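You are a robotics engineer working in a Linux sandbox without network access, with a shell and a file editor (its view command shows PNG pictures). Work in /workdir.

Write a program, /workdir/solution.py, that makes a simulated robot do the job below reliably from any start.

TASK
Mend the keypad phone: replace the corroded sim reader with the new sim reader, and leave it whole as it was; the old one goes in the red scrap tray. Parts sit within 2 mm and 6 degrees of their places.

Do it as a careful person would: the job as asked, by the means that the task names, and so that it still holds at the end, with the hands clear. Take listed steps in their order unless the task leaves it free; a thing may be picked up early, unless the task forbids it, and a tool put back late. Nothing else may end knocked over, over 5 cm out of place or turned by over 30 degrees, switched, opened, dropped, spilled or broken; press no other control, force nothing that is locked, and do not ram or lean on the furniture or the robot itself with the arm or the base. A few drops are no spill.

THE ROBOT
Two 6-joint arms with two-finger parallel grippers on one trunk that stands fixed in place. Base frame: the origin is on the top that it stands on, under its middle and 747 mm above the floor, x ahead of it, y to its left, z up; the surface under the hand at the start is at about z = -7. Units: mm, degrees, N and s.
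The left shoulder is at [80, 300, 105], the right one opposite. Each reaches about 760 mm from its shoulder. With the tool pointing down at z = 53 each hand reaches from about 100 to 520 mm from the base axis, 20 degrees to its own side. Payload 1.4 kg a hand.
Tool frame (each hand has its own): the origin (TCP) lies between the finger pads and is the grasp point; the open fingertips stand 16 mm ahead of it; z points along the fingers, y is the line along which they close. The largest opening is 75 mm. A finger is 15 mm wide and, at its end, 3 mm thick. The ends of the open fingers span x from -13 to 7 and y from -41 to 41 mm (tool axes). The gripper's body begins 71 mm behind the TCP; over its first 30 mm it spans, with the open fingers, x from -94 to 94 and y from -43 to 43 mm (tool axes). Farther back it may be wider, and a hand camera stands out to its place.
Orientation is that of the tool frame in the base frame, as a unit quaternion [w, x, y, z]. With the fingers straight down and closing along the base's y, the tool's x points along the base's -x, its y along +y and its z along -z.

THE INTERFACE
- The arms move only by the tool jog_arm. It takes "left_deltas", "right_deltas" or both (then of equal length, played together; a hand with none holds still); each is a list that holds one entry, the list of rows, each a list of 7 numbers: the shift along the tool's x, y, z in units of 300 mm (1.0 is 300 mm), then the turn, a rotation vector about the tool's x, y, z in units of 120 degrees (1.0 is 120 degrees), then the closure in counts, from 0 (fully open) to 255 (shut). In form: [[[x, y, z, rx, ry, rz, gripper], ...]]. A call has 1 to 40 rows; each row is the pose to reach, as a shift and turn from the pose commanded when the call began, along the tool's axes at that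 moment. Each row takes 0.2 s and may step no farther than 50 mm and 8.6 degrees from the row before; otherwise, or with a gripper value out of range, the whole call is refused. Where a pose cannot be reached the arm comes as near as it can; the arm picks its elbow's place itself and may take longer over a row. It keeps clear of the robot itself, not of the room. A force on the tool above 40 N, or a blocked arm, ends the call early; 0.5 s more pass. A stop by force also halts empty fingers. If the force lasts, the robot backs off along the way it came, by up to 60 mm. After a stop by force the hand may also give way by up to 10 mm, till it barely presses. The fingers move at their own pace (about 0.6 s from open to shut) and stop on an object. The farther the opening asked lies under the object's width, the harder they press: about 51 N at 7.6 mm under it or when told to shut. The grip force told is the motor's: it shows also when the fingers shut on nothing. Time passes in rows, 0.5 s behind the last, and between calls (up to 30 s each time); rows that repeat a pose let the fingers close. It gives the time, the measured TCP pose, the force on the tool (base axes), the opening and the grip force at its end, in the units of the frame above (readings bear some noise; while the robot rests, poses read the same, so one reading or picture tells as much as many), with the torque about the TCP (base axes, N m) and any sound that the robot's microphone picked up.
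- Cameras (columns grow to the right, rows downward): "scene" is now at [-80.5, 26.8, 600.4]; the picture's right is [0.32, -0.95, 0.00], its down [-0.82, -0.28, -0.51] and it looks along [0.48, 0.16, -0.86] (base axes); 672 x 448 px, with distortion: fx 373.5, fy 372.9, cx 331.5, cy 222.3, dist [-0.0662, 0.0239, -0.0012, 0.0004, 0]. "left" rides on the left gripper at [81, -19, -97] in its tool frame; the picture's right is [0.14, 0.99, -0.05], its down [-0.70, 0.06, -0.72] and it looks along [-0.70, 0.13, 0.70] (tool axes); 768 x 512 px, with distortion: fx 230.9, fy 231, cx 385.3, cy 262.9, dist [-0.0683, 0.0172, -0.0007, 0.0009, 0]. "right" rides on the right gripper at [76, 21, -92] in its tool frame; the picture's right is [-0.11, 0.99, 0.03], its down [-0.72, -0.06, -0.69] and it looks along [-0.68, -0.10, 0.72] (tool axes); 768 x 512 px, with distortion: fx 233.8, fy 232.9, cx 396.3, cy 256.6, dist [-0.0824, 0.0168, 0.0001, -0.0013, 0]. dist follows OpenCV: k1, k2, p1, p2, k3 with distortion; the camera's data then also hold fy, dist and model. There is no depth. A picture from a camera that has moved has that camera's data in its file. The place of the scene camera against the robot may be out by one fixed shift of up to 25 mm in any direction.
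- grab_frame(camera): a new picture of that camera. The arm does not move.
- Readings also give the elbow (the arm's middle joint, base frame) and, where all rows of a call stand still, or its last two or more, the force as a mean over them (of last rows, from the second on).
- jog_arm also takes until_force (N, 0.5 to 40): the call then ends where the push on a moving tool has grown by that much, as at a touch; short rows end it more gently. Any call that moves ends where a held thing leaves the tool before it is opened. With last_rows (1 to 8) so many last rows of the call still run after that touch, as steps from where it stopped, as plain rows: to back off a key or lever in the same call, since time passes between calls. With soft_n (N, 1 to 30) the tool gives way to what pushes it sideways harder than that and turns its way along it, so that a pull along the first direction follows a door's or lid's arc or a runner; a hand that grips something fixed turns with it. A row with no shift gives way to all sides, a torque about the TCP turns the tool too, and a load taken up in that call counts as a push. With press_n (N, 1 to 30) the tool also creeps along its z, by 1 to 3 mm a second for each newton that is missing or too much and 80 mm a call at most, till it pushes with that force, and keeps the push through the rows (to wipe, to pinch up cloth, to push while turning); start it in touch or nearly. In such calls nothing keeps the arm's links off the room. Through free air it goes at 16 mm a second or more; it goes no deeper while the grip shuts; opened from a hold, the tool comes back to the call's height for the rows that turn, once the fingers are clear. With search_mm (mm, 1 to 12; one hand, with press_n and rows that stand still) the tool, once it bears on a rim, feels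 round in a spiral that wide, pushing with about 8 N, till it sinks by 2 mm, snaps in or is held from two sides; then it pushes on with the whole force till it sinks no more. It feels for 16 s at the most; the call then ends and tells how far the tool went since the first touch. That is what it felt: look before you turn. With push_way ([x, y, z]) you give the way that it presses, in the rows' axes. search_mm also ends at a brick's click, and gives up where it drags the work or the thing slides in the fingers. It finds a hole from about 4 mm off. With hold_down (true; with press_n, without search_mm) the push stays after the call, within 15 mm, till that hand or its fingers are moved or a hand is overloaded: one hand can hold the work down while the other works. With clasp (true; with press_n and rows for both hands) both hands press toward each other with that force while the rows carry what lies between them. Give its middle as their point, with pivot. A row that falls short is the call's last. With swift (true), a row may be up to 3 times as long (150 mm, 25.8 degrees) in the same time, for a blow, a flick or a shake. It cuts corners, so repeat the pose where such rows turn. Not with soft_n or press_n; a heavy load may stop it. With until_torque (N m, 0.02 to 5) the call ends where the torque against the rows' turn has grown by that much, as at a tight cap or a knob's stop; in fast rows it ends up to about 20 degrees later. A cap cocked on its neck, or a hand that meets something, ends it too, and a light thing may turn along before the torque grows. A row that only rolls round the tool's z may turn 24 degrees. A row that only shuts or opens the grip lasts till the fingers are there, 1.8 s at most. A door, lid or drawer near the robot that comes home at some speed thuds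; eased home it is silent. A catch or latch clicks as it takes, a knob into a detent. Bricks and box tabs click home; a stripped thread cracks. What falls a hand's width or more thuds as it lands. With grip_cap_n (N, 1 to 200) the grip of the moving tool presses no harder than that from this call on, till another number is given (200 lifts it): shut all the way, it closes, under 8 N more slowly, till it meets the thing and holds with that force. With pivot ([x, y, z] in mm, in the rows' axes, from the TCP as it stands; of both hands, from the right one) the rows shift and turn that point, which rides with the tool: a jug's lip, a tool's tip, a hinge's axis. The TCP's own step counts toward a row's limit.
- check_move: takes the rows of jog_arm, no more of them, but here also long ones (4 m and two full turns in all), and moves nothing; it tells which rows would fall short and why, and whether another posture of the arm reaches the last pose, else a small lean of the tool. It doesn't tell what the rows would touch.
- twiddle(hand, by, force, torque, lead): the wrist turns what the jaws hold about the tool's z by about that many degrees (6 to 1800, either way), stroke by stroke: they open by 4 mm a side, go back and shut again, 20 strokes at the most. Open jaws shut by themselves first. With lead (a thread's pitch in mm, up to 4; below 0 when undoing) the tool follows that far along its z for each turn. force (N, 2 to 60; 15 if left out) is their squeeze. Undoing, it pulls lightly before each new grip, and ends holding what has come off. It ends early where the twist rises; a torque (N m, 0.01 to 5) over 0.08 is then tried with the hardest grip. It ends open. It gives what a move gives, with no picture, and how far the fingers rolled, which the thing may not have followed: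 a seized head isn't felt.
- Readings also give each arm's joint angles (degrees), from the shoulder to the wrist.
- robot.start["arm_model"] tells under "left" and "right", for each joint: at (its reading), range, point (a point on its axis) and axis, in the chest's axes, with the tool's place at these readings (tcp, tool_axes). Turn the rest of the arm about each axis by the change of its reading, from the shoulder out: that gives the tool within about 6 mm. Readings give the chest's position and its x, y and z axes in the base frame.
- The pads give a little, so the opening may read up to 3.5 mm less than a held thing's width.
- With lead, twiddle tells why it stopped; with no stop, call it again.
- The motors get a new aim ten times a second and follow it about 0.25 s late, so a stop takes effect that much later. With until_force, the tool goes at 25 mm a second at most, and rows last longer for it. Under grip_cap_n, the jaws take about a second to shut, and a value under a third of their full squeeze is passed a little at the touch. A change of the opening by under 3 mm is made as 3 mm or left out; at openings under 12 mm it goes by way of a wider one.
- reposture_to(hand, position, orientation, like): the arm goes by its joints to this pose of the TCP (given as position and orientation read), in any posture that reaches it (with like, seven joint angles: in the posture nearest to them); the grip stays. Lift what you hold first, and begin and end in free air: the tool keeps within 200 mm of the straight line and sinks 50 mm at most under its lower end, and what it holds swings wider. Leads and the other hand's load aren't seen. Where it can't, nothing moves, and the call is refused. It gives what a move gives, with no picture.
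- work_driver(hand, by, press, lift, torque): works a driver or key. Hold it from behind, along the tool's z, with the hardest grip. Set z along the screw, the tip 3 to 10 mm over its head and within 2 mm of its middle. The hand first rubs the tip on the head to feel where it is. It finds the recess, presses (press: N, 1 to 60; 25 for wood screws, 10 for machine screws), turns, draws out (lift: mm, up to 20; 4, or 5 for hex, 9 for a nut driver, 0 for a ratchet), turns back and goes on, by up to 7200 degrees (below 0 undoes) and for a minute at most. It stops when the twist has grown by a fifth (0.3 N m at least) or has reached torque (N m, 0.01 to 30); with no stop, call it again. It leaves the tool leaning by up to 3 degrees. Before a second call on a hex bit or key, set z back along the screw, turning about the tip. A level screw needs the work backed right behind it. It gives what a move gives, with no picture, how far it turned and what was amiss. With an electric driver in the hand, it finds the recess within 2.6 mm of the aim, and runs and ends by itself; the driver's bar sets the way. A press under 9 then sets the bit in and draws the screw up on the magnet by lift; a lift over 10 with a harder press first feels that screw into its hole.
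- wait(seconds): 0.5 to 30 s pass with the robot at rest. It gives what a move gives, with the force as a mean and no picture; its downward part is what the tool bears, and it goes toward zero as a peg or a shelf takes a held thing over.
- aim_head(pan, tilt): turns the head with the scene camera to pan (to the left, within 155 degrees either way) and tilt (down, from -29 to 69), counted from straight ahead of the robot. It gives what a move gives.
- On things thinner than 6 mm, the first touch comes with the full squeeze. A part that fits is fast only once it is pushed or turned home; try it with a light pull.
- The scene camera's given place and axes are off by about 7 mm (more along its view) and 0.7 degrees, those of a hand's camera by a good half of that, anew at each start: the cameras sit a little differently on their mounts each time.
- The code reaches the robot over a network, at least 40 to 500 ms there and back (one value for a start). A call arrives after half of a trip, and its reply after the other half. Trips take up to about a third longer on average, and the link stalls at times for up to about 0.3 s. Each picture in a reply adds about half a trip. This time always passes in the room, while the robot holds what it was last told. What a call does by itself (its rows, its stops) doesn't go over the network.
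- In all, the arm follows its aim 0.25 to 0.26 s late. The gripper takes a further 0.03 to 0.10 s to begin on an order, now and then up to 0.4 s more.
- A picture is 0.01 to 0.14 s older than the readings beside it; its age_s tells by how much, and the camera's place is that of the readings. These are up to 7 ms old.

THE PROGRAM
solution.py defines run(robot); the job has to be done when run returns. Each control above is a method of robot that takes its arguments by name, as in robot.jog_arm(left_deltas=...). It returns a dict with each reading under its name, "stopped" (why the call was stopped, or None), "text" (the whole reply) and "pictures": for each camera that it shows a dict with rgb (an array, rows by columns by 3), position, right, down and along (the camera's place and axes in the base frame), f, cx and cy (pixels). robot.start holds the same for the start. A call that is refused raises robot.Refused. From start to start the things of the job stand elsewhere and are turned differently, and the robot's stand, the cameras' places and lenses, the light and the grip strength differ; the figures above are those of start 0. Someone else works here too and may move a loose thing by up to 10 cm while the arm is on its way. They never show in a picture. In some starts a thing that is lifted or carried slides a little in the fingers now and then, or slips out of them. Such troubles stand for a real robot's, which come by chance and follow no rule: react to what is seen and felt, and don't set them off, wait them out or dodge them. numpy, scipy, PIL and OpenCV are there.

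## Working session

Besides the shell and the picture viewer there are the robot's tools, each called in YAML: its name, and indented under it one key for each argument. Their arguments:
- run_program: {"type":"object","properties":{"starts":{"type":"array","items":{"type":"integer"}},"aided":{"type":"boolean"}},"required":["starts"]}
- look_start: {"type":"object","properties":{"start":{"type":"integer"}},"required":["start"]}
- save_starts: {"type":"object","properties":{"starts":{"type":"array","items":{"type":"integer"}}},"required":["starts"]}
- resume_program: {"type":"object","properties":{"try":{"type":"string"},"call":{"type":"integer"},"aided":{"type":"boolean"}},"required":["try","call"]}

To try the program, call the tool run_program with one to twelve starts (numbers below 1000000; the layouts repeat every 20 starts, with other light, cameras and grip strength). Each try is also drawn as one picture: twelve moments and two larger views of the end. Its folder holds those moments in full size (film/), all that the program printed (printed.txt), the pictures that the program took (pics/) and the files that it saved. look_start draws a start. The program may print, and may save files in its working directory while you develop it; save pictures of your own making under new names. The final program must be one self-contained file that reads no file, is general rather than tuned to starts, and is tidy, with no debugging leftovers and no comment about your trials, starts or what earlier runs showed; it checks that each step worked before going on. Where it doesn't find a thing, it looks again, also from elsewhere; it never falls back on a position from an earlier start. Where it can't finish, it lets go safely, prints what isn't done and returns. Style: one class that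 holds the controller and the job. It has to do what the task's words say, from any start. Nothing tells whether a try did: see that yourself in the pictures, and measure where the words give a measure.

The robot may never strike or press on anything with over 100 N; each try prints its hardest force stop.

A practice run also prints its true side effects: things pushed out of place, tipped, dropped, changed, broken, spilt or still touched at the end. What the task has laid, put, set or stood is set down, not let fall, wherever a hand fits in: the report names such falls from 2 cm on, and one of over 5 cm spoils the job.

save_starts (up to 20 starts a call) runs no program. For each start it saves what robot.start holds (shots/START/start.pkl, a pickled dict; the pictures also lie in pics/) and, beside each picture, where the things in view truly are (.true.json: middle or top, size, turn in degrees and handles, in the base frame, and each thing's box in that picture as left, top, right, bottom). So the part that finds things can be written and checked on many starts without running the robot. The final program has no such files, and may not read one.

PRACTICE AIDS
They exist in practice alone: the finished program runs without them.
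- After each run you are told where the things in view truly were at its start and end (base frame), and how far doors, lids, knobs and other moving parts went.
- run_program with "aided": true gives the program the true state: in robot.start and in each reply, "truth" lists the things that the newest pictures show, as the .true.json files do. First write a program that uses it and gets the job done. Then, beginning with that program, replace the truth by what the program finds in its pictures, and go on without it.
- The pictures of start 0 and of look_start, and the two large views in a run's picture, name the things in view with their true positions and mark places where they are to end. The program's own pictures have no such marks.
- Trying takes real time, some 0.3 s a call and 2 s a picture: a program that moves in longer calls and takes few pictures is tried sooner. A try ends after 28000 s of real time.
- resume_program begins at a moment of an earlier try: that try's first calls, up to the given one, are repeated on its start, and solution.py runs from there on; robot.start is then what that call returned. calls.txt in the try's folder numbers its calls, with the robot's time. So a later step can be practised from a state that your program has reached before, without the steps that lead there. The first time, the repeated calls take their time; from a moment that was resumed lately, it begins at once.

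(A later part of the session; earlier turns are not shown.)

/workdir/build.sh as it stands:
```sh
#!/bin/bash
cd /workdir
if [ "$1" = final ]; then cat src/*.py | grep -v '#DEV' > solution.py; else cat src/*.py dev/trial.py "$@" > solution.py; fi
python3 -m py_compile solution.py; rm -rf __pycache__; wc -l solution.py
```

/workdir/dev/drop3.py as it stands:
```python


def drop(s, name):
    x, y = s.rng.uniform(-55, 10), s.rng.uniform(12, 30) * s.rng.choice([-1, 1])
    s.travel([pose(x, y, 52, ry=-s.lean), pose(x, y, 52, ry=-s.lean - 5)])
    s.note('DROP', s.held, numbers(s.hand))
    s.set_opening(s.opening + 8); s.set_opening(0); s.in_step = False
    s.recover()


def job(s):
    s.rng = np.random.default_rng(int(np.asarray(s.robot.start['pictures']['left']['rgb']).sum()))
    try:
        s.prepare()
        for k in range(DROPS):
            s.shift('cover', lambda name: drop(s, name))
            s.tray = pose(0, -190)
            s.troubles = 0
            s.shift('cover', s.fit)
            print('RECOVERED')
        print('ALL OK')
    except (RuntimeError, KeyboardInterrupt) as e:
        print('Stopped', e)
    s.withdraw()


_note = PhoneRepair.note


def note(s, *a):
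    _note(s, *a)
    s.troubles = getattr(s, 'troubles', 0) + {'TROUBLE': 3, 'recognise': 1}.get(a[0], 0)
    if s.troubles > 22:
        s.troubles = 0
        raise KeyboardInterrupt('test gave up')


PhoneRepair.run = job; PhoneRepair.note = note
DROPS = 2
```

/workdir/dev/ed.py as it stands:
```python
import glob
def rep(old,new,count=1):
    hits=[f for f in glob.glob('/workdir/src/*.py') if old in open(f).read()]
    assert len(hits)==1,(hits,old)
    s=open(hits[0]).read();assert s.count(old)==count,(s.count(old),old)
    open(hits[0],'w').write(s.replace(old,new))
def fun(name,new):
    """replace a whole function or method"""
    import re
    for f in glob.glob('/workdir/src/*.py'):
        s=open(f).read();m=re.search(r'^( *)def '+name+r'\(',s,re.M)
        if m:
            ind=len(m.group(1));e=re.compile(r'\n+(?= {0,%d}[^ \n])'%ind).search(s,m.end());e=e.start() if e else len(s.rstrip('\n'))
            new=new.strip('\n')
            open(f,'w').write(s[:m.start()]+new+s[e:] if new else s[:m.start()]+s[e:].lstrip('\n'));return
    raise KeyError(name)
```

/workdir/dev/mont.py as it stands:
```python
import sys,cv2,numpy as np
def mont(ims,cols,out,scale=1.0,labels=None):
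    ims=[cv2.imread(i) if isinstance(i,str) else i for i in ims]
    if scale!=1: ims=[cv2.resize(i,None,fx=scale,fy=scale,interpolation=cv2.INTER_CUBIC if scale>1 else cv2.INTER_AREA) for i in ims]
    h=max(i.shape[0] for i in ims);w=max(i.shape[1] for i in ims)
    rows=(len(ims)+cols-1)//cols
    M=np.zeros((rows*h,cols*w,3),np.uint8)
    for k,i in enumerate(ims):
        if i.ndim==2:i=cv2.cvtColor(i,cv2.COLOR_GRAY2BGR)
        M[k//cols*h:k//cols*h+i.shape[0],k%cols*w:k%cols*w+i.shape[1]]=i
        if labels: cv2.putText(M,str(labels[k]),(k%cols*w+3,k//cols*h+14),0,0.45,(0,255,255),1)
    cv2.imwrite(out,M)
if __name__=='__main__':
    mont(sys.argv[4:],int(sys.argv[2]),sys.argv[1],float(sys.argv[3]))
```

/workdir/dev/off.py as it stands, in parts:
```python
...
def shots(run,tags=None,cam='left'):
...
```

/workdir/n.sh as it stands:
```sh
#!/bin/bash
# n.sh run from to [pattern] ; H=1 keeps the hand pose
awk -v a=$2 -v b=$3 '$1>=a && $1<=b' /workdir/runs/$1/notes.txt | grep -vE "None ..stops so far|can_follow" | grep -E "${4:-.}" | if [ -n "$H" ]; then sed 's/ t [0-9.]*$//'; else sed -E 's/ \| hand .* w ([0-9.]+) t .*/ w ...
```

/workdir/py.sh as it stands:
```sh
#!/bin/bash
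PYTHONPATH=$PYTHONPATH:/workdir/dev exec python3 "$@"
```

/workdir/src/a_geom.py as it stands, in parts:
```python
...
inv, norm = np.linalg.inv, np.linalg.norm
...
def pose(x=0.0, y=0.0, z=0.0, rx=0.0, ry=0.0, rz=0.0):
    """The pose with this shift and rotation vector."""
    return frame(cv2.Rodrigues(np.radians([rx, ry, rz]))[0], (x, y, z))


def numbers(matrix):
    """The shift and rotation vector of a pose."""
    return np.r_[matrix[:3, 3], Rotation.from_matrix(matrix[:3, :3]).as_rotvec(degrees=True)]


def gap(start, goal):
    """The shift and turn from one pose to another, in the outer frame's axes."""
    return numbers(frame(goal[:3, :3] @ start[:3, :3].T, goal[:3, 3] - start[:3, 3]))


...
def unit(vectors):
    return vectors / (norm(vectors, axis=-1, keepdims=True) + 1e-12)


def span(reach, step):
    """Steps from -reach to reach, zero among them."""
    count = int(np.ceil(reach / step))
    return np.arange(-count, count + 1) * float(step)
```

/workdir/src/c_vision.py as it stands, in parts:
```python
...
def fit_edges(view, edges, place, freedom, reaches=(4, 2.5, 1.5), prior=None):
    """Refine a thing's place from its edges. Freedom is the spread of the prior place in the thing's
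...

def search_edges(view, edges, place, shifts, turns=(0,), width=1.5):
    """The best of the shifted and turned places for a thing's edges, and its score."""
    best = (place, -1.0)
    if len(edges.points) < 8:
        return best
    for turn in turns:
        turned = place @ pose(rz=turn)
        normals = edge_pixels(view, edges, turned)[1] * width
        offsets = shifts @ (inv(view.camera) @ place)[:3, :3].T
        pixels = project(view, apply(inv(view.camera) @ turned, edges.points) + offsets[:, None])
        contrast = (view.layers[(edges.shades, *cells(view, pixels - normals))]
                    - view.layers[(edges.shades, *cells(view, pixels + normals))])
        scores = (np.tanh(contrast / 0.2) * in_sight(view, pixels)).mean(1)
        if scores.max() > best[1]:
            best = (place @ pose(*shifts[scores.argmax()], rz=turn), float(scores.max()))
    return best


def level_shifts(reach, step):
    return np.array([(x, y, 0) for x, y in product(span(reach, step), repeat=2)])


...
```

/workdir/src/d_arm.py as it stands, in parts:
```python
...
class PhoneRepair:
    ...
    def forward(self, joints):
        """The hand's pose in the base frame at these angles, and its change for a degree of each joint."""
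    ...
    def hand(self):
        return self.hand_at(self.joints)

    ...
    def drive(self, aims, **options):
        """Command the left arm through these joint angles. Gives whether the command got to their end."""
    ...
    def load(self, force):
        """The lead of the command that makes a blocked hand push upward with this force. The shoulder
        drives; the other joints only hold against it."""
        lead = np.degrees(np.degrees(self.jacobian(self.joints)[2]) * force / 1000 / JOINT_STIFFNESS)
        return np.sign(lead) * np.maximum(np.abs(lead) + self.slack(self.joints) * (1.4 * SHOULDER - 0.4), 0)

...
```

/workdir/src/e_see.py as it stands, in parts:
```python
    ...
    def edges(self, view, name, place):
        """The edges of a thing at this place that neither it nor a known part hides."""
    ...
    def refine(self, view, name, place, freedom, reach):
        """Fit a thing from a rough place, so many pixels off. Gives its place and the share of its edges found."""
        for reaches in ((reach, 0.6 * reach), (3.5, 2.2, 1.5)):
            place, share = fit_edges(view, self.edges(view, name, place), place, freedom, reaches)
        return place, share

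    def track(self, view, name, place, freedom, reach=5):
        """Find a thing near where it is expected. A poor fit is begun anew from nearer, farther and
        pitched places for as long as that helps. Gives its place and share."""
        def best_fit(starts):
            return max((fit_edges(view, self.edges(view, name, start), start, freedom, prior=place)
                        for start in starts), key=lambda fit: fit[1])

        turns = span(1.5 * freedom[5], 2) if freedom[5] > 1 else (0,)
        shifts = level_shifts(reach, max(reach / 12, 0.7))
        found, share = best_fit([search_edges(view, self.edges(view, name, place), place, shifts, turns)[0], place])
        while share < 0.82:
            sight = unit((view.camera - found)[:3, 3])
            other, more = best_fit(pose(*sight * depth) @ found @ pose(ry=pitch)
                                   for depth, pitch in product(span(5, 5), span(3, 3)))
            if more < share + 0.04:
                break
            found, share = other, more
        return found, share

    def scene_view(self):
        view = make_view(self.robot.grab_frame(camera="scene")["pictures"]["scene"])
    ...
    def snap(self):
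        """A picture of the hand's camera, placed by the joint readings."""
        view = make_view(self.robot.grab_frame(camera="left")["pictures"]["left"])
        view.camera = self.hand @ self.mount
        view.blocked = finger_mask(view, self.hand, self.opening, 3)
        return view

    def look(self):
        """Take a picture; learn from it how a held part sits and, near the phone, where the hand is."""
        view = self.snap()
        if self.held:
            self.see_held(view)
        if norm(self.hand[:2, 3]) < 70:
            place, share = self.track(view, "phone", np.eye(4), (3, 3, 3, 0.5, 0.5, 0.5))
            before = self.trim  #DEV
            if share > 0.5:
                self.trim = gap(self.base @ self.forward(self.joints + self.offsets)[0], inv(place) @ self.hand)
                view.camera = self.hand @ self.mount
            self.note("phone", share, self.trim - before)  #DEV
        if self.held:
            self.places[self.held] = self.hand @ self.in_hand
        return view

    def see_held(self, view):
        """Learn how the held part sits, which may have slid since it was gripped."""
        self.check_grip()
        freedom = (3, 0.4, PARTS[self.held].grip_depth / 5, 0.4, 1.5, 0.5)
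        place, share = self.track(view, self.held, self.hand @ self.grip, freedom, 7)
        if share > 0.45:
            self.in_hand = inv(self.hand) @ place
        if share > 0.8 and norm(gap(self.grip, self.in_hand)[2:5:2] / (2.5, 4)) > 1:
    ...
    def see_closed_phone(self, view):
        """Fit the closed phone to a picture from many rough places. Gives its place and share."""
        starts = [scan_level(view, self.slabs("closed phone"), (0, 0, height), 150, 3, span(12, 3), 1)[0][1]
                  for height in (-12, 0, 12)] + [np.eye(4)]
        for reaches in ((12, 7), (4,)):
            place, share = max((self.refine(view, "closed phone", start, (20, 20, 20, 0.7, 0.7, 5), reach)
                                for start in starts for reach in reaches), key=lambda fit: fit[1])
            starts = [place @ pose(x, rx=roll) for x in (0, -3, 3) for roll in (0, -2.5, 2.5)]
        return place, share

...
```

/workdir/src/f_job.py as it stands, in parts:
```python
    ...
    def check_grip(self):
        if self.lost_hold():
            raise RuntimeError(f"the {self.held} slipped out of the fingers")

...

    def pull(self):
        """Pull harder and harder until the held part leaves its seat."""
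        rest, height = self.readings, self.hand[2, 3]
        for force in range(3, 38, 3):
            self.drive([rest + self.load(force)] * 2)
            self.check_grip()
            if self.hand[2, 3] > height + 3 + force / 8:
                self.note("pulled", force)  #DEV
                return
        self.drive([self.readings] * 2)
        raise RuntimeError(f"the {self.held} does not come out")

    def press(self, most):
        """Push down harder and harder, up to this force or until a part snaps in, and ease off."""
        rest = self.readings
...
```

```bash
cd /workdir && H=1 ./n.sh 023_start505 30 135; cat dev/pics.py
```

```text
32 phone 0.97 [1.26 0.08 0.36 -0.07 -0.02 0.21] | hand [1.05 -0.36 26.89 -0.48 0.10 0.14] F [-1.2, 0.8, -0.7] w 57.00
32 servo [1.19 -0.32 0.00 -0.48 0.10 0.31] | hand [1.05 -0.36 26.89 -0.48 0.10 0.14] F [-1.2, 0.8, -0.7] w 57.00
33 grip cover 46.42 10.30 | hand [1.15 -0.31 26.90 -0.48 0.10 0.16] F [-2.0, 0.2, 0.8] w 46.00
33 scale 95.71 95.53 | hand [1.15 -0.31 26.90 -0.48 0.10 0.16] F [-2.0, 0.2, 0.8] w 46.00
34 phone 0.97 [0.07 0.30 -0.33 0.08 -0.02 -0.05] | hand [1.22 -0.01 26.57 -0.40 0.08 0.11] F [-2.0, 0.2, 0.8] w 46.00
34 hold [-1.38 -0.09 10.55 0.40 -0.08 -0.27] | hand [1.22 -0.01 26.57 -0.40 0.08 0.11] F [-2.0, 0.2, 0.8] w 46.00
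34 held 0.81 [-1.38 -0.09 10.46 0.12 -0.19 -0.25] free [-1.39 -0.11 10.47 0.14 -0.20 -0.28] | hand [1.22 -0.01 26.57 -0.40 0.08 0.11] F [-2.0, 0.2, 0.8] w 46.00
41 ! shift/pick/take/lift_off/pull None ['heard: pop']
41 pulled 21 | hand [6.90 -16.23 75.87 -7.42 -3.05 -0.03] F [-0.1, 1.1, -0.8] w 46.00
42 held 0.89 [-1.05 -0.04 9.99 0.31 -0.64 -0.20] free [-1.04 -0.05 9.95 0.46 -0.66 -0.20] | hand [6.90 -16.23 75.87 -7.42 -3.05 -0.03] F [-0.1, 1.1, -0.8] w 46.00
42 phone 0.96 [1.37 -2.86 13.01 -1.62 -0.92 -0.03] | hand [8.26 -19.09 88.88 -9.04 -3.97 -0.08] F [-0.1, 1.1, -0.8] w 46.00
46 held 0.93 [-1.25 0.02 10.08 0.30 -1.71 -0.20] free [-1.22 0.02 10.02 0.49 -1.77 -0.19] | hand [-158.46 77.44 14.58 1.20 0.95 0.14] F [1.2, 0.8, 4.5] w 46.00
47 parked [-159.31 77.56 24.70 1.81 -0.78 -0.08] | hand [-158.23 77.81 14.61 1.51 0.93 0.14] F [-2.5, 4.2, 8.0] w 46.00
50 see cover 0.90 1.45 0.99 [-160.54 78.00 23.63 -1.13 -0.82 -0.29] [-1.23 0.44 -1.08 -1.13 -0.82 -0.20] | hand [-159.62 82.28 35.30 2.89 1.33 0.08] F [1.3, -0.8, -1.3] w 60.00
54 phone 0.53 [-5.32 1.43 -3.76 -1.17 -2.34 -1.19] | hand [-18.02 1.25 46.18 -1.13 -2.56 -1.22] F [-1.0, 0.9, -1.1] w 46.70
54 see battery 0.77 1.21 0.00 [-7.24 -0.54 36.33 -0.25 -1.63 -1.04] [5.46 -0.54 1.32 -0.25 -1.63 -1.04] | hand [-18.02 1.25 46.18 -1.13 -2.56 -1.22] F [-1.0, 0.9, -1.1] w 46.70
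64 phone 0.93 [3.56 1.12 -9.58 2.53 3.24 1.10] | hand [-4.55 -0.52 36.23 1.62 2.84 -0.09] F [-2.1, 3.2, 2.3] w 5.30
64 top battery -0.18 [2.69 0.08 -0.18 1.84 4.49 0.93] | hand [-4.55 -0.52 36.23 1.62 2.84 -0.09] F [-2.1, 3.2, 2.3] w 5.30
73 phone 0.48 [0.00 0.00 0.00 0.00 0.00 0.00] | hand [-7.23 -0.83 36.92 -0.86 -0.85 -1.02] F [1.1, 0.3, 4.1] w 42.20
80 phone 0.48 [0.00 0.00 0.00 0.00 0.00 0.00] | hand [-7.44 -0.69 36.94 -1.27 -1.11 -0.84] F [-0.3, 1.7, 3.1] w 42.20
87 phone 0.47 [0.00 0.00 0.00 0.00 0.00 0.00] | hand [-7.45 -0.68 36.99 -1.01 -0.92 -0.92] F [-0.3, 0.8, 1.7] w 42.20
94 phone 0.48 [0.00 0.00 0.00 0.00 0.00 0.00] | hand [-7.51 -0.66 36.92 -1.21 -1.05 -0.84] F [-1.0, 1.6, 3.8] w 42.20
94 servo [-0.43 -0.14 4.78 -1.22 -1.04 0.20] | hand [-7.51 -0.66 36.92 -1.21 -1.05 -0.84] F [-1.0, 1.6, 3.8] w 42.20
103 phone 0.48 [0.00 0.00 0.00 0.00 0.00 0.00] | hand [-7.03 -2.19 42.39 -1.34 -1.01 -0.64] F [-3.9, 3.4, -1.2] w 33.80
110 phone 0.48 [0.00 0.00 0.00 0.00 0.00 0.00] | hand [-6.98 -2.12 42.34 -1.09 -0.86 -0.81] F [-2.5, 1.9, -0.2] w 33.80
117 phone 0.47 [0.00 0.00 0.00 0.00 0.00 0.00] | hand [-6.83 -1.92 42.36 -0.82 -0.74 -1.01] F [-4.2, 5.2, -0.6] w 33.80
124 phone 0.50 [0.00 0.00 0.00 0.00 0.00 0.00] | hand [-6.69 -1.83 42.29 -0.76 -0.67 -1.60] F [-3.3, 1.6, 1.2] w 33.80
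124 servo [-0.05 -0.59 2.14 -0.27 -0.34 -0.55] | hand [-6.69 -1.83 42.29 -0.76 -0.67 -1.60] F [-3.3, 1.6, 1.2] w 33.80
126 phone 0.49 [0.00 0.00 0.00 0.00 0.00 0.00] | hand [-6.77 -1.78 41.93 -0.72 -0.63 -1.60] F [-3.1, 4.0, 3.2] w 33.80
126 rails [0.50 -1.28 5.76 -0.49 1.00 -0.55] | hand [-6.77 -1.78 41.93 -0.72 -0.63 -1.60] F [-3.1, 4.0, 3.2] w 33.80
126 grip battery 31.14 4 | hand [-6.77 -1.78 41.93 -0.72 -0.63 -1.60] F [-3.1, 4.0, 3.2] w 33.80
127 TROUBLE battery the fingers got no hold of the battery | hand [-6.75 -3.44 42.30 -1.13 -0.56 -1.61] F [-2.8, 1.9, -0.8] w 41.40
132 phone 0.54 [1.99 0.25 -3.07 0.06 0.54 0.25] | hand [-5.07 -0.54 47.68 0.04 0.21 -1.16] F [-1.1, 0.4, 0.1] w 47.50
132 see battery 0.88 1.37 0.06 [-13.74 -0.25 40.00 -2.85 -3.99 -0.85] [-6.66 0.27 3.85 -2.62 -2.34 0.16] | hand [-5.07 -0.54 47.68 0.04 0.21 -1.16] F [-1.1, 0.4, 0.1] w 47.50
"""pics.py run i,j,k [half-size mm] : crops round the fingertips with the expected edges"""
from off import *
ims=[];lab=[];a=sys.argv[1:];size=float(a.pop()) if len(a)%2 else 45
for run,idx in zip(a[::2],a[1::2]):
    idx=range(*map(int,idx.split('-'))) if '-' in idx else [int(x) for x in idx.split(',')]
    for j in shots(run,idx):
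        v=j.snap();pts=[]
        if os.environ.get('E'):
            if j.held:j.places[j.held]=j.hand@j.in_hand
            pts=[edge_pixels(v,j.edges(v,n,p),p)[0] for n,p in [('phone',np.eye(4)),*j.places.items()]]
        h=v.focal[0]*size/135
        ims.append(draw(v,pts,crop=around(v,j.hand[:3,3]-(0,0,5),h),k=190/h,gain=1.3) if size else draw(v,pts,k=.62,gain=1.2));lab.append(f'{run[9:]}:{j.i} {j.tag}')
mont(ims,min(len(ims),5 if size else 4),'/workdir/v/a.png',labels=lab)
```

```bash
cd /workdir && cat dev/off.py; cat > dev/t1.py <<'E'
from off import *
L=pickle.load(open('/workdir/runs/023_start505/log.pkl','rb'))
for i in (39,40,41,42,43): print(i,L[i][0],{k:v for k,v in L[i][1].items() if k in('left_position','time_s','left_joint angles')}, L[i][1]['text'][:200] if i==42 else '')
print({k:v for k,v in L[42][1]['pictures']['left'].items() if k!='rgb'})
E
./py.sh dev/t1.py; for r in runs/02[13]_*; do awk '$2=="phone"{print $3}' $r/notes.txt; done | sort -n | awk '{b[int($1*20)/20]++} END{for(k in b)print k,b[k]}' | sort -n | tr '\n' ';'; grep -h pulled runs/02[13]_*/notes.txt | awk '{print $3, $8}' | sort -n | tr '\n' ';'
```

```text
"""offline access to logged runs"""
import sys,glob,pickle,os
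os.environ.setdefault('OMP_NUM_THREADS','1')
sys.path.insert(0,'/workdir/dev')
for _f in sorted(glob.glob('/workdir/src/*.py')): pass
exec(''.join(open(f).read() for f in sorted(glob.glob('/workdir/src/*.py'))))
from mont import mont
np.set_printoptions(precision=2,suppress=True,linewidth=200)
PhoneRepair.note=lambda s,*a:print(*[round(x,2) if isinstance(x,float) else x for x in a]) if getattr(s,'loud',0) else None
class Fake:
    def __init__(s,start):s.start=start;s.pic=start
    def grab_frame(s,camera):
        p=s.pic['pictures'][camera]
        return {'pictures':{camera:{**p,'rgb':cv2.imdecode(p['rgb'],1) if p['rgb'].ndim<3 else p['rgb']}}}
    def aim_head(s,**k):pass
def shots(run,tags=None,cam='left'):
    log=pickle.load(open(f'/workdir/runs/{run}/log.pkl','rb'));out=[];truth={}
    for i,(tag,r) in enumerate(log):
        if 'left_position' in r:last=r
        for t in r.get('truth') or []:truth[t['name']]=t
        if r.get('call')=='grab_frame' and cam in r['pictures'] and (tags is None or (i in tags if isinstance(tags,(list,range)) else tags in tag)):
            j=PhoneRepair(Fake(log[0][1]));j.robot.pic=r;vars(j).update(pickle.loads(r['state']));j.reply=last;j.tag=tag;j.i=i;j.truth=dict(truth);j.run_name=run
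            out.append(j)
    return out
def runs(n):return sorted((os.path.basename(d) for d in glob.glob(f'/workdir/runs/{n:03d}_*')),key=lambda r:int(r.split('start')[1]))
def ortho(v,P,z,x0,x1,y0,y1,res,gain=1,step=10):
    xs=np.arange(x0,x1,1/res);ys=np.arange(y1,y0,-1/res);G=np.stack([*np.meshgrid(xs,ys),np.full((len(ys),len(xs)),z)],-1)
    im=np.ascontiguousarray(np.clip(255*(np.maximum(sample(v.rgb,project(v,apply(inv(v.camera)@P,G))),0)/255)**(1/gain),0,255).astype(np.uint8)[...,::-1])
    if step:
      for x in np.arange(np.ceil(x0/step)*step,x1,step):
        cv2.putText(im,'%d'%x,(int((x-x0)*res)-8,10),0,.35,(0,255,255))
        for y in np.arange(np.ceil(y0/step)*step,y1,step):
            cv2.circle(im,(int(round((x-x0)*res)),int(round((y1-y)*res))),1,(255,0,255),-1);cv2.putText(im,'%d'%y,(0,int((y1-y)*res)+3),0,.35,(0,255,255))
    return im
def draw(v,pts=(),crop=None,k=2,gain=1):
    im=np.ascontiguousarray((255*(v.rgb/255)**(1/gain)).astype(np.uint8)[...,::-1])
    x0,y0,x1,y1=[int(c) for c in crop] if crop is not None else (0,0,*v.size)
    im=cv2.warpAffine(im,np.array([[k,0,k*(.5-x0)-.5],[0,k,k*(.5-y0)-.5]]),(int((x1-x0)*k),int((y1-y0)*k)),flags=cv2.INTER_CUBIC)
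    for U,c in zip(pts,[(0,255,255),(255,0,255),(0,0,255),(255,255,0),(0,255,0)]*3):
        for u in U:
            if abs(u).max()<3000:cv2.circle(im,tuple(int(round(x)) for x in((u-(x0,y0)+.5)*k-.5)*8),8,c,-1,cv2.LINE_AA,3)
    return im
def around(v,p,a,b=None):
    c=project(v,apply(inv(v.camera),p));b=b or a;return(c[0]-a,c[1]-b,c[0]+a,c[1]+b)
def S(k):return np.diag([k,k,k,1.])
import json,time
def start(n):
    st=pickle.load(open(f'/workdir/shots/{n}/start.pkl','rb'));T=json.load(open(glob.glob(f'/workdir/shots/{n}/**/*scene*.true.json',recursive=True)[0]));T=T if isinstance(T,list) else T.get('things',T)
    return st,{t['name']:t for t in T}
STARTS=sorted(int(d) for d in os.listdir('/workdir/shots'))
39 shift/pick/take/lift_off/pull {'time_s': 59.0, 'left_position': [322.4, -4.7, 38.4], 'left_joint angles': [44.3, 36.9, 0.0, 75.4, 68.6, 90.7, 57.2]} 
40 shift/pick/take/lift_off/pull {'time_s': 60.1, 'left_position': [322.3, -4.7, 38.7], 'left_joint angles': [44.3, 36.9, 0.0, 75.3, 68.6, 90.7, 57.2]} 
41 shift/pick/take/lift_off/pull {'time_s': 61.2, 'left_position': [329.5, -16.7, 85.1], 'left_joint angles': [44.3, 31.8, 0.0, 72.7, 69.2, 89.6, 57.2]} 
42 shift/pick/take/lift_off/look {} taken
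43 shift/park/travel/bare_spots/scene_view {} 
{'position': array([241.2, -42.3, 191.3]), 'right': array([-0.41,  0.91, -0.09]), 'down': array([0.58, 0.34, 0.74]), 'along': array([ 0.7 ,  0.25, -0.67]), 'f': 257.3, 'cx': 384.3, 'cy': 254.9, 'fy': 257.4, 'dist': array([-0.07,  0.03,  0.  , -0.  ,  0.  ]), 'model': 'radial', 'age_s': 0.037}
0.25 1;0.45 11;0.5 4;0.6 2;0.65 5;0.7 12;0.75 12;0.85 15;0.9 146;0.95 775;1 2;3 31.23;3 31.33;3 31.73;6 30.96;6 31.23;6 32.01;6 32.85;6 34.19;6 34.21;6 35.38;6 35.47;6 35.87;6 36.30;6 37.04;6 37.15;6 37.20;6 37.23;6 37.40;6 38.23;6 39.79;9 32.68;9 41.46;9 45.47;9 50.73;9 51.63;12 32.74;12 34.16;12 34.27;12 36.19;12 38.21;12 38.76;12 38.89;12 40.76;12 43.40;12 48.57;12 55.34;12 60.31;12 60.65;12 63.68;15 38.14;15 52.59;15 53.33;15 53.82;15 54.36;15 58.68;15 75.45;18 48.42;18 60.04;18 63.89;18 65.92;18 76.38;18 77.34;18 84.19;18 85.47;21 43.68;21 54.24;21 56.50;21 65.17;21 68.88;21 71.92;21 73.72;21 75.87;24 107.77;24 111.94;24 113.57;24 45.12;24 78.31;24 89.25;24 98.38;24 98.50;30 89.72;
```

```bash
cd /workdir && for r in runs/02[13]_* runs/019_*; do awk -v r=$(basename $r) '$2=="phone" && $3<0.8{printf "%s:%s=%s ", r,$1,$3}' $r/notes.txt; done; echo; cat > dev/t1.py <<'E'
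from off import *
for j in shots('023_start505',[42,54,64,73,80,103,124,132]):
    v=j.snap()
    out=[]
    for reach in (5,15):
        t=time.time();p,s=j.track(v,'phone',np.eye(4),np.array((3,3,3,.5,.5,.5))*reach/5,reach);out+=[round(s,2),numbers(p),round(time.time()-t,1)]
    print(j.i,list(j.places),*out)
E
./py.sh dev/t1.py
```

```text
021_start428:269=0.73 021_start428:273=0.70 021_start428:325=0.76 021_start428:332=0.76 021_start428:339=0.76 021_start428:346=0.79 021_start428:348=0.78 021_start428:357=0.77 021_start428:364=0.77 021_start428:371=0.73 021_start428:378=0.78 021_start428:386=0.72 021_start428:393=0.73 021_start428:400=0.75 021_start428:407=0.74 021_start428:409=0.74 021_start428:418=0.75 021_start428:425=0.74 021_start428:432=0.73 021_start428:439=0.73 021_start428:447=0.67 021_start428:454=0.64 021_start428:461=0.72 021_start428:468=0.64 021_start428:470=0.66 021_start428:471=0.65 021_start428:473=0.79 021_start428:512=0.69 021_start428:532=0.77 021_start428:548=0.74 021_start428:568=0.68 023_start502:56=0.46 023_start502:60=0.48 023_start505:54=0.53 023_start505:73=0.48 023_start505:80=0.48 023_start505:87=0.47 023_start505:94=0.48 023_start505:103=0.48 023_start505:110=0.48 023_start505:117=0.47 023_start505:124=0.50 023_start505:126=0.49 023_start505:132=0.54 023_start509:63=0.28 023_start509:67=0.49 023_start509:71=0.52 019_start315:268=0.75 
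42 ['cover', 'battery', 'old reader'] 0.71 [ -2.79   5.36 -12.35   1.63   0.91   0.02] 0.3 0.71 [ -2.8    5.42 -12.57   1.84   0.99   0.01] 0.3
54 ['cover', 'battery', 'old reader'] 0.53 [ 3.41 -0.15  3.05  1.16  2.36  1.16] 0.3 0.55 [ 2.99 -0.03  3.37  1.78  2.76  1.32] 0.4
64 ['cover', 'battery', 'old reader'] 0.93 [-1.53 -2.82  9.91 -2.53 -3.24 -1.1 ] 0.5 0.93 [-1.51 -2.83  9.91 -2.6  -3.29 -1.1 ] 0.6
73 ['cover', 'battery', 'old reader'] 0.48 [-2.75 -0.58  3.49 -0.21 -0.78 -0.29] 0.3 0.49 [-2.71 -0.64  3.64 -0.21 -0.9  -0.34] 0.4
80 ['cover', 'battery', 'old reader'] 0.48 [-2.28  0.62 -0.54  1.33  0.2  -0.08] 0.3 0.48 [-2.26  0.77 -0.81  1.63  0.29 -0.04] 0.4
103 ['cover', 'battery', 'old reader'] 0.48 [-2.04 -0.6   3.5  -0.28 -1.02 -0.43] 0.3 0.96 [-2.25 -2.73  9.59 -2.71 -3.28 -1.24] 0.7
124 ['cover', 'battery', 'old reader'] 0.5 [-1.82 -0.12  3.21  0.11 -0.63 -0.2 ] 0.3 0.5 [-1.74 -0.22  3.31  0.05 -0.79 -0.26] 0.4
132 ['cover', 'battery', 'old reader'] 0.54 [-1.54 -0.32  3.12 -0.06 -0.55 -0.24] 0.3 0.53 [-1.54 -0.39  3.27 -0.17 -0.6  -0.25] 0.4
```

```bash
cd /workdir && H=1 ./n.sh 023_start502 38 66 "phone|pulled|see"; H=1 ./n.sh 023_start509 38 76 "phone|pulled|see"; cat > dev/t1.py <<'E'
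from off import *
for run,idx in (('023_start505',[42,54,73,80,103,124,132]),('023_start502',[56,60]),('023_start509',[63,67,71]),('021_start428',[269,332,447,454,468,512])):
  for j in shots(run,idx):
    v=j.snap()
    out=[]
    t=time.time();p,s=j.track(v,'phone',np.eye(4),(3,3,3,.5,.5,.5));out+=[round(s,2),numbers(p),round(time.time()-t,1)]
    t=time.time();p,s=max((j.track(v,'phone',pose(z=z),(9,9,9,2,2,2),12) for z in (-10,0,10)),key=lambda f:f[1]);out+=[round(s,2),numbers(p),round(time.time()-t,1)]
    print(j.i,*out)
E
./py.sh dev/t1.py
```

```text
43 pulled 18 | hand [4.72 -8.59 63.89 -4.86 -4.29 -0.10] F [-1.4, 1.0, -1.8] w 48.50
44 phone 0.97 [3.11 -2.34 11.07 -1.21 -1.42 0.02] | hand [7.84 -10.94 74.96 -6.06 -5.71 -0.10] F [-1.4, 1.0, -1.8] w 48.50
52 see cover 0.88 1.42 1.00 [-129.07 100.39 22.37 -0.86 -1.35 0.06] [0.49 -1.02 -0.26 -0.86 -1.35 -0.02] | hand [-131.76 102.24 34.77 0.68 0.61 0.15] F [2.1, -1.6, 0.5] w 62.60
56 phone 0.46 [0.00 0.00 0.00 0.00 0.00 0.00] | hand [-14.49 0.43 52.06 -0.04 -0.16 -0.03] F [-2.0, 1.4, -0.2] w 50.60
56 see battery 0.34 -0.01 0.00 [-10.09 0.18 37.10 -0.34 -0.48 0.46] [3.31 0.18 0.19 -0.34 -0.48 0.46] | hand [-14.49 0.43 52.06 -0.04 -0.16 -0.03] F [-2.0, 1.4, -0.2] w 50.60
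60 phone 0.48 [0.00 0.00 0.00 0.00 0.00 0.00] | hand [-28.01 0.67 60.77 0.34 0.17 0.09] F [2.5, -1.5, -0.1] w 74.50
64 phone 0.93 [-2.85 2.36 -11.36 1.28 1.35 -0.07] | hand [-7.75 1.41 49.85 1.22 1.19 0.30] F [-1.2, 1.6, 0.3] w 50.60
64 see battery 0.30 0.48 0.00 [-1.50 -0.01 37.49 -0.92 -0.68 -0.05] [3.56 1.76 -7.42 0.27 -1.44 -0.56] | hand [-7.75 1.41 49.85 1.22 1.19 0.30] F [-1.2, 1.6, 0.3] w 50.60
41 phone 0.97 [1.49 0.62 -0.10 -0.10 0.12 0.25] | hand [1.20 0.46 27.03 -0.53 0.71 0.07] F [-0.7, 1.2, 0.2] w 58.00
43 phone 0.96 [0.08 -0.15 0.29 -0.03 -0.06 0.03] | hand [1.09 -0.03 27.39 -0.65 0.72 0.10] F [-0.6, 1.7, 0.3] w 46.40
50 pulled 21 | hand [3.23 -14.41 73.72 -7.56 -1.27 -0.07] F [0.2, -0.4, -2.7] w 46.40
51 phone 0.95 [1.96 -3.05 14.55 -1.67 -1.08 0.03] | hand [5.19 -17.46 88.27 -9.23 -2.35 -0.09] F [0.2, -0.4, -2.7] w 46.40
59 see cover 0.99 1.60 0.99 [47.23 122.91 24.81 -1.43 -0.90 0.30] [0.06 0.00 -0.54 -1.43 -0.90 0.16] | hand [47.77 124.73 36.89 1.16 2.55 0.50] F [1.9, -1.1, 0.4] w 60.50
63 phone 0.28 [0.00 0.00 0.00 0.00 0.00 0.00] | hand [-11.89 0.49 50.96 0.04 -0.18 0.16] F [-0.8, 1.3, -0.3] w 47.50
63 see battery 0.32 0.49 0.00 [-16.09 2.13 35.26 -0.20 -0.25 0.63] [-3.28 2.13 -0.06 -0.20 -0.25 0.63] | hand [-11.89 0.49 50.96 0.04 -0.18 0.16] F [-0.8, 1.3, -0.3] w 47.50
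67 phone 0.49 [0.00 0.00 0.00 0.00 0.00 0.00] | hand [-28.06 0.02 60.15 0.55 -0.05 0.22] F [-1.6, 1.5, -0.4] w 74.90
71 phone 0.52 [-3.89 2.71 -7.32 -0.59 -1.49 -0.86] | hand [-10.13 0.60 56.66 -0.72 -1.61 -0.80] F [-2.6, 3.2, -0.6] w 47.20
71 see battery 0.30 0.47 0.00 [-5.33 -1.00 43.70 -2.73 -4.29 -1.00] [2.78 1.46 -4.80 -0.57 -1.45 -1.07] | hand [-10.13 0.60 56.66 -0.72 -1.61 -0.80] F [-2.6, 3.2, -0.6] w 47.20
75 phone 0.95 [0.66 -0.92 -7.54 2.29 2.51 0.70] | hand [-21.80 -3.15 56.19 2.18 2.16 0.71] F [-3.1, 1.8, -1.6] w 74.90
42 0.71 [ -2.79   5.36 -12.35   1.63   0.91   0.02] 0.3 0.73 [ -2.78   5.43 -12.59   1.84   0.96   0.02] 1.6
54 0.53 [ 3.41 -0.15  3.05  1.16  2.36  1.16] 0.3 0.84 [ 2.39 -3.68 13.55 -1.75 -0.99  0.07] 1.3
73 0.48 [-2.75 -0.58  3.49 -0.21 -0.78 -0.29] 0.3 0.97 [-2.79 -2.9   9.5  -2.75 -3.28 -1.28] 2.0
80 0.48 [-2.28  0.62 -0.54  1.33  0.2  -0.08] 0.3 0.97 [-2.91 -2.69  9.7  -2.66 -3.27 -1.34] 1.2
103 0.48 [-2.04 -0.6   3.5  -0.28 -1.02 -0.43] 0.3 0.95 [-2.25 -2.73  9.59 -2.71 -3.28 -1.24] 0.9
124 0.5 [-1.82 -0.12  3.21  0.11 -0.63 -0.2 ] 0.3 0.83 [-1.84 -2.4   9.59 -2.64 -3.27 -1.03] 0.9
132 0.54 [-1.54 -0.32  3.12 -0.06 -0.55 -0.24] 0.3 0.84 [-1.62 -2.74 10.   -2.71 -3.2  -1.18] 1.0
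56 0.46 [ 4.13 -0.08 -0.22  1.1   1.42  0.88] 0.3 0.84 [ 3.33 -3.82 11.69 -1.35 -1.38 -0.03] 1.5
60 0.48 [ 6.32 -4.    0.53 -1.04  1.35 -0.07] 0.3 0.83 [ 4.8  -3.29 12.4  -1.46 -1.56  0.05] 1.5
63 0.28 [-1.87  1.91 -0.65  0.04 -0.13  0.52] 0.3 0.82 [ 4.09 -3.3  15.21 -1.83 -1.06  0.14] 1.2
67 0.49 [ 5.66 -4.56  4.04 -0.77  1.79  0.05] 0.3 0.83 [ 4.15 -4.06 15.44 -1.9  -1.19  0.05] 1.1
71 0.52 [ 2.41 -2.    7.07  0.58  1.5   0.85] 0.6 0.96 [ 2.65 -4.57 14.95 -1.8  -1.02  0.03] 1.3
269 0.73 [ 1.13 -0.26  0.21 -0.11 -0.11  0.13] 0.4 0.74 [ 1.13 -0.26  0.21 -0.11 -0.11  0.13] 2.6
332 0.76 [-0.35 -0.21 -0.01  0.01  0.11  0.02] 0.2 0.81 [-0.35 -0.23 -0.04  0.03  0.12 -0.01] 1.4
447 0.67 [-0.15 -0.31  0.73 -0.06  0.03  0.04] 0.2 0.7 [-0.16 -0.32  0.75 -0.07  0.04  0.04] 1.2
454 0.64 [-0.61  0.18  0.19 -0.02  0.01  0.  ] 0.2 0.7 [-0.72  0.1   0.41 -0.36  0.07 -0.09] 1.5
468 0.64 [ 0.31 -0.01 -0.14 -0.03  0.03  0.03] 0.2 0.7 [ 0.21 -0.06  0.08 -0.33  0.1   0.  ] 1.2
512 0.69 [-1.95  0.7   0.38  0.32  0.31 -0.12] 0.4 0.7 [-1.96  0.7   0.4   0.32  0.32 -0.12] 2.1
```

```bash
cd /workdir && cat > dev/p25.py <<'E'
from ed import *
fun("look",'''
    def look(self):
        """Take a picture; learn from it how a held part sits and, near the phone, where the hand is."""
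        view = self.snap()
        if self.held:
            self.see_held(view)
        if norm(self.hand[:2, 3]) < 70:
            self.see_phone(view)
        if self.held:
            self.places[self.held] = self.hand @ self.in_hand
        return view

    def see_phone(self, view):
        """Learn from how the phone shows in a picture where the hand truly is."""
        place, share = self.track(view, "phone", np.eye(4), (3, 3, 3, 0.5, 0.5, 0.5))
        if share < 0.6:
            place, share = best_fit(self.track(view, "phone", pose(z=z), (9, 9, 9, 2, 2, 2), 12) for z in span(10, 10))
        before = self.trim  #DEV
        if share > 0.6:
            self.trim = gap(self.base @ self.forward(self.joints + self.offsets)[0], inv(place) @ self.hand)
            view.camera = self.hand @ self.mount
        self.note("phone", share, self.trim - before)  #DEV
''')
fun("track",'''
    def track(self, view, name, place, freedom, reach=5):
        """Find a thing near where it is expected. A poor fit is begun anew from nearer, farther and
        pitched places for as long as that helps. Gives its place and share."""
        def fit(start):
            return fit_edges(view, self.edges(view, name, start), start, freedom, prior=place)

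        turns = span(1.5 * freedom[5], 2) if freedom[5] > 1 else (0,)
        shifts = level_shifts(reach, max(reach / 12, 0.7))
        searched = search_edges(view, self.edges(view, name, place), place, shifts, turns)[0]
        found, share = best_fit([fit(searched), fit(place)])
        while share < 0.82:
            sight = unit((view.camera - found)[:3, 3])
            other, more = best_fit(fit(pose(*sight * depth) @ found @ pose(ry=pitch))
                                   for depth, pitch in product(span(5, 5), span(3, 3)))
            if more < share + 0.04:
                break
            found, share = other, more
        return found, share
''')
rep('''            place, share = max((self.refine(view, "closed phone", start, (20, 20, 20, 0.7, 0.7, 5), reach)
                                for start in starts for reach in reaches), key=lambda fit: fit[1])
''','''            place, share = best_fit(self.refine(view, "closed phone", start, (20, 20, 20, 0.7, 0.7, 5), reach)
                                    for start in starts for reach in reaches)
''')
rep('''def search_edges(''','''def best_fit(fits):
    """Of places with their shares, the one with the greatest share."""
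    return max(fits, key=lambda fit: fit[1])


def search_edges(''')
fun("pull",'''
    def pull(self):
        """Pull harder and harder until the held part leaves its seat, and let the arm come to rest."""
        rest, height = self.readings, self.hand[2, 3]
        for force in range(3, 38, 3):
            self.drive([rest + self.load(force)] * 2)
            self.check_grip()
            if self.hand[2, 3] > height + 3 + force / 8:
                self.note("pulled", force)  #DEV
                self.drive([self.aim])
                return
        self.drive([self.readings] * 2)
        raise RuntimeError(f"the {self.held} does not come out")
''')
E
./py.sh dev/p25.py && ./build.sh dev/drop3.py; H=1 ./n.sh 023_start502 64 90 "phone|pulled|see|recog|top|grip"; H=1 ./n.sh 023_start434 0 400 "recog"; H=1 ./n.sh 023_start517 30 60 "parked"
```

```text
1613 solution.py
64 phone 0.93 [-2.85 2.36 -11.36 1.28 1.35 -0.07] | hand [-7.75 1.41 49.85 1.22 1.19 0.30] F [-1.2, 1.6, 0.3] w 50.60
64 see battery 0.30 0.48 0.00 [-1.50 -0.01 37.49 -0.92 -0.68 -0.05] [3.56 1.76 -7.42 0.27 -1.44 -0.56] | hand [-7.75 1.41 49.85 1.22 1.19 0.30] F [-1.2, 1.6, 0.3] w 50.60
68 phone 0.96 [-0.55 -0.52 -0.09 0.07 0.07 -0.03] | hand [-19.59 -0.94 60.21 0.25 0.12 -0.01] F [0.6, -0.9, 1.3] w 74.50
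68 recognise battery [1.27] [-12.88 0.26 35.54 -0.02 -1.53 -0.01] | hand [-19.59 -0.94 60.21 0.25 0.12 -0.01] F [0.6, -0.9, 1.3] w 74.50
72 phone 0.96 [0.56 1.04 -0.14 -0.05 -0.03 0.04] | hand [-11.74 2.56 51.05 -0.28 -0.42 -0.03] F [0.2, 0.0, 0.3] w 50.60
72 see battery 0.79 1.23 0.00 [-13.03 0.21 35.73 -0.66 -1.42 -0.20] [-0.15 -0.04 0.19 -0.64 0.11 -0.20] | hand [-11.74 2.56 51.05 -0.28 -0.42 -0.03] F [0.2, 0.0, 0.3] w 50.60
79 phone 0.95 [-0.88 -0.67 0.28 0.04 0.05 -0.05] | hand [-13.64 -0.47 37.00 -0.57 -0.13 0.36] F [-2.9, 3.1, 2.4] w 3.70
79 top battery 1.28 [-0.57 -0.70 1.28 0.10 1.28 0.56] | hand [-13.64 -0.47 37.00 -0.57 -0.13 0.36] F [-2.9, 3.1, 2.4] w 3.70
84 phone 0.97 [-0.43 -0.45 -0.00 0.07 -0.03 -0.20] | hand [-14.54 -0.16 32.89 -0.07 -0.18 -0.49] F [0.4, 0.1, 1.0] w 43.70
85 grip battery 32.84 4 | hand [-14.52 0.02 32.60 0.02 -0.21 -0.61] F [-0.7, 2.6, 0.2] w 32.40
86 phone 0.96 [-0.02 0.18 0.31 0.05 0.01 0.13] | hand [-14.54 0.21 32.92 0.07 -0.20 -0.48] F [-0.7, 2.6, 0.2] w 32.40
89 pulled 9 | hand [-12.43 -2.24 51.63 -1.98 -2.31 -0.53] F [0.7, 1.4, -1.6] w 32.40
90 phone 0.96 [0.16 0.40 -0.18 -0.02 0.01 0.01] | hand [-12.27 -1.84 51.45 -2.00 -2.30 -0.52] F [0.7, 1.4, -1.6] w 32.40
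146 recognise new reader [1.35] [-109.36 170.02 20.09 -1.23 0.12 18.09] | hand [-26.33 177.40 59.74 0.26 0.25 0.12] F [1.8, -0.6, 0.0] w 75.00
278 recognise cover [1.39] [-246.59 46.55 11.77 -1.82 -1.35 -0.54] | hand [-194.16 52.59 59.81 0.54 -0.02 0.29] F [0.8, 0.6, 0.3] w 75.00
52 parked [-285.72 4.10 11.16 2.02 -1.34 -0.20] | hand [-285.34 4.54 1.43 2.02 -1.43 0.05] F [2.2, 2.7, 4.8] w 46.50
```

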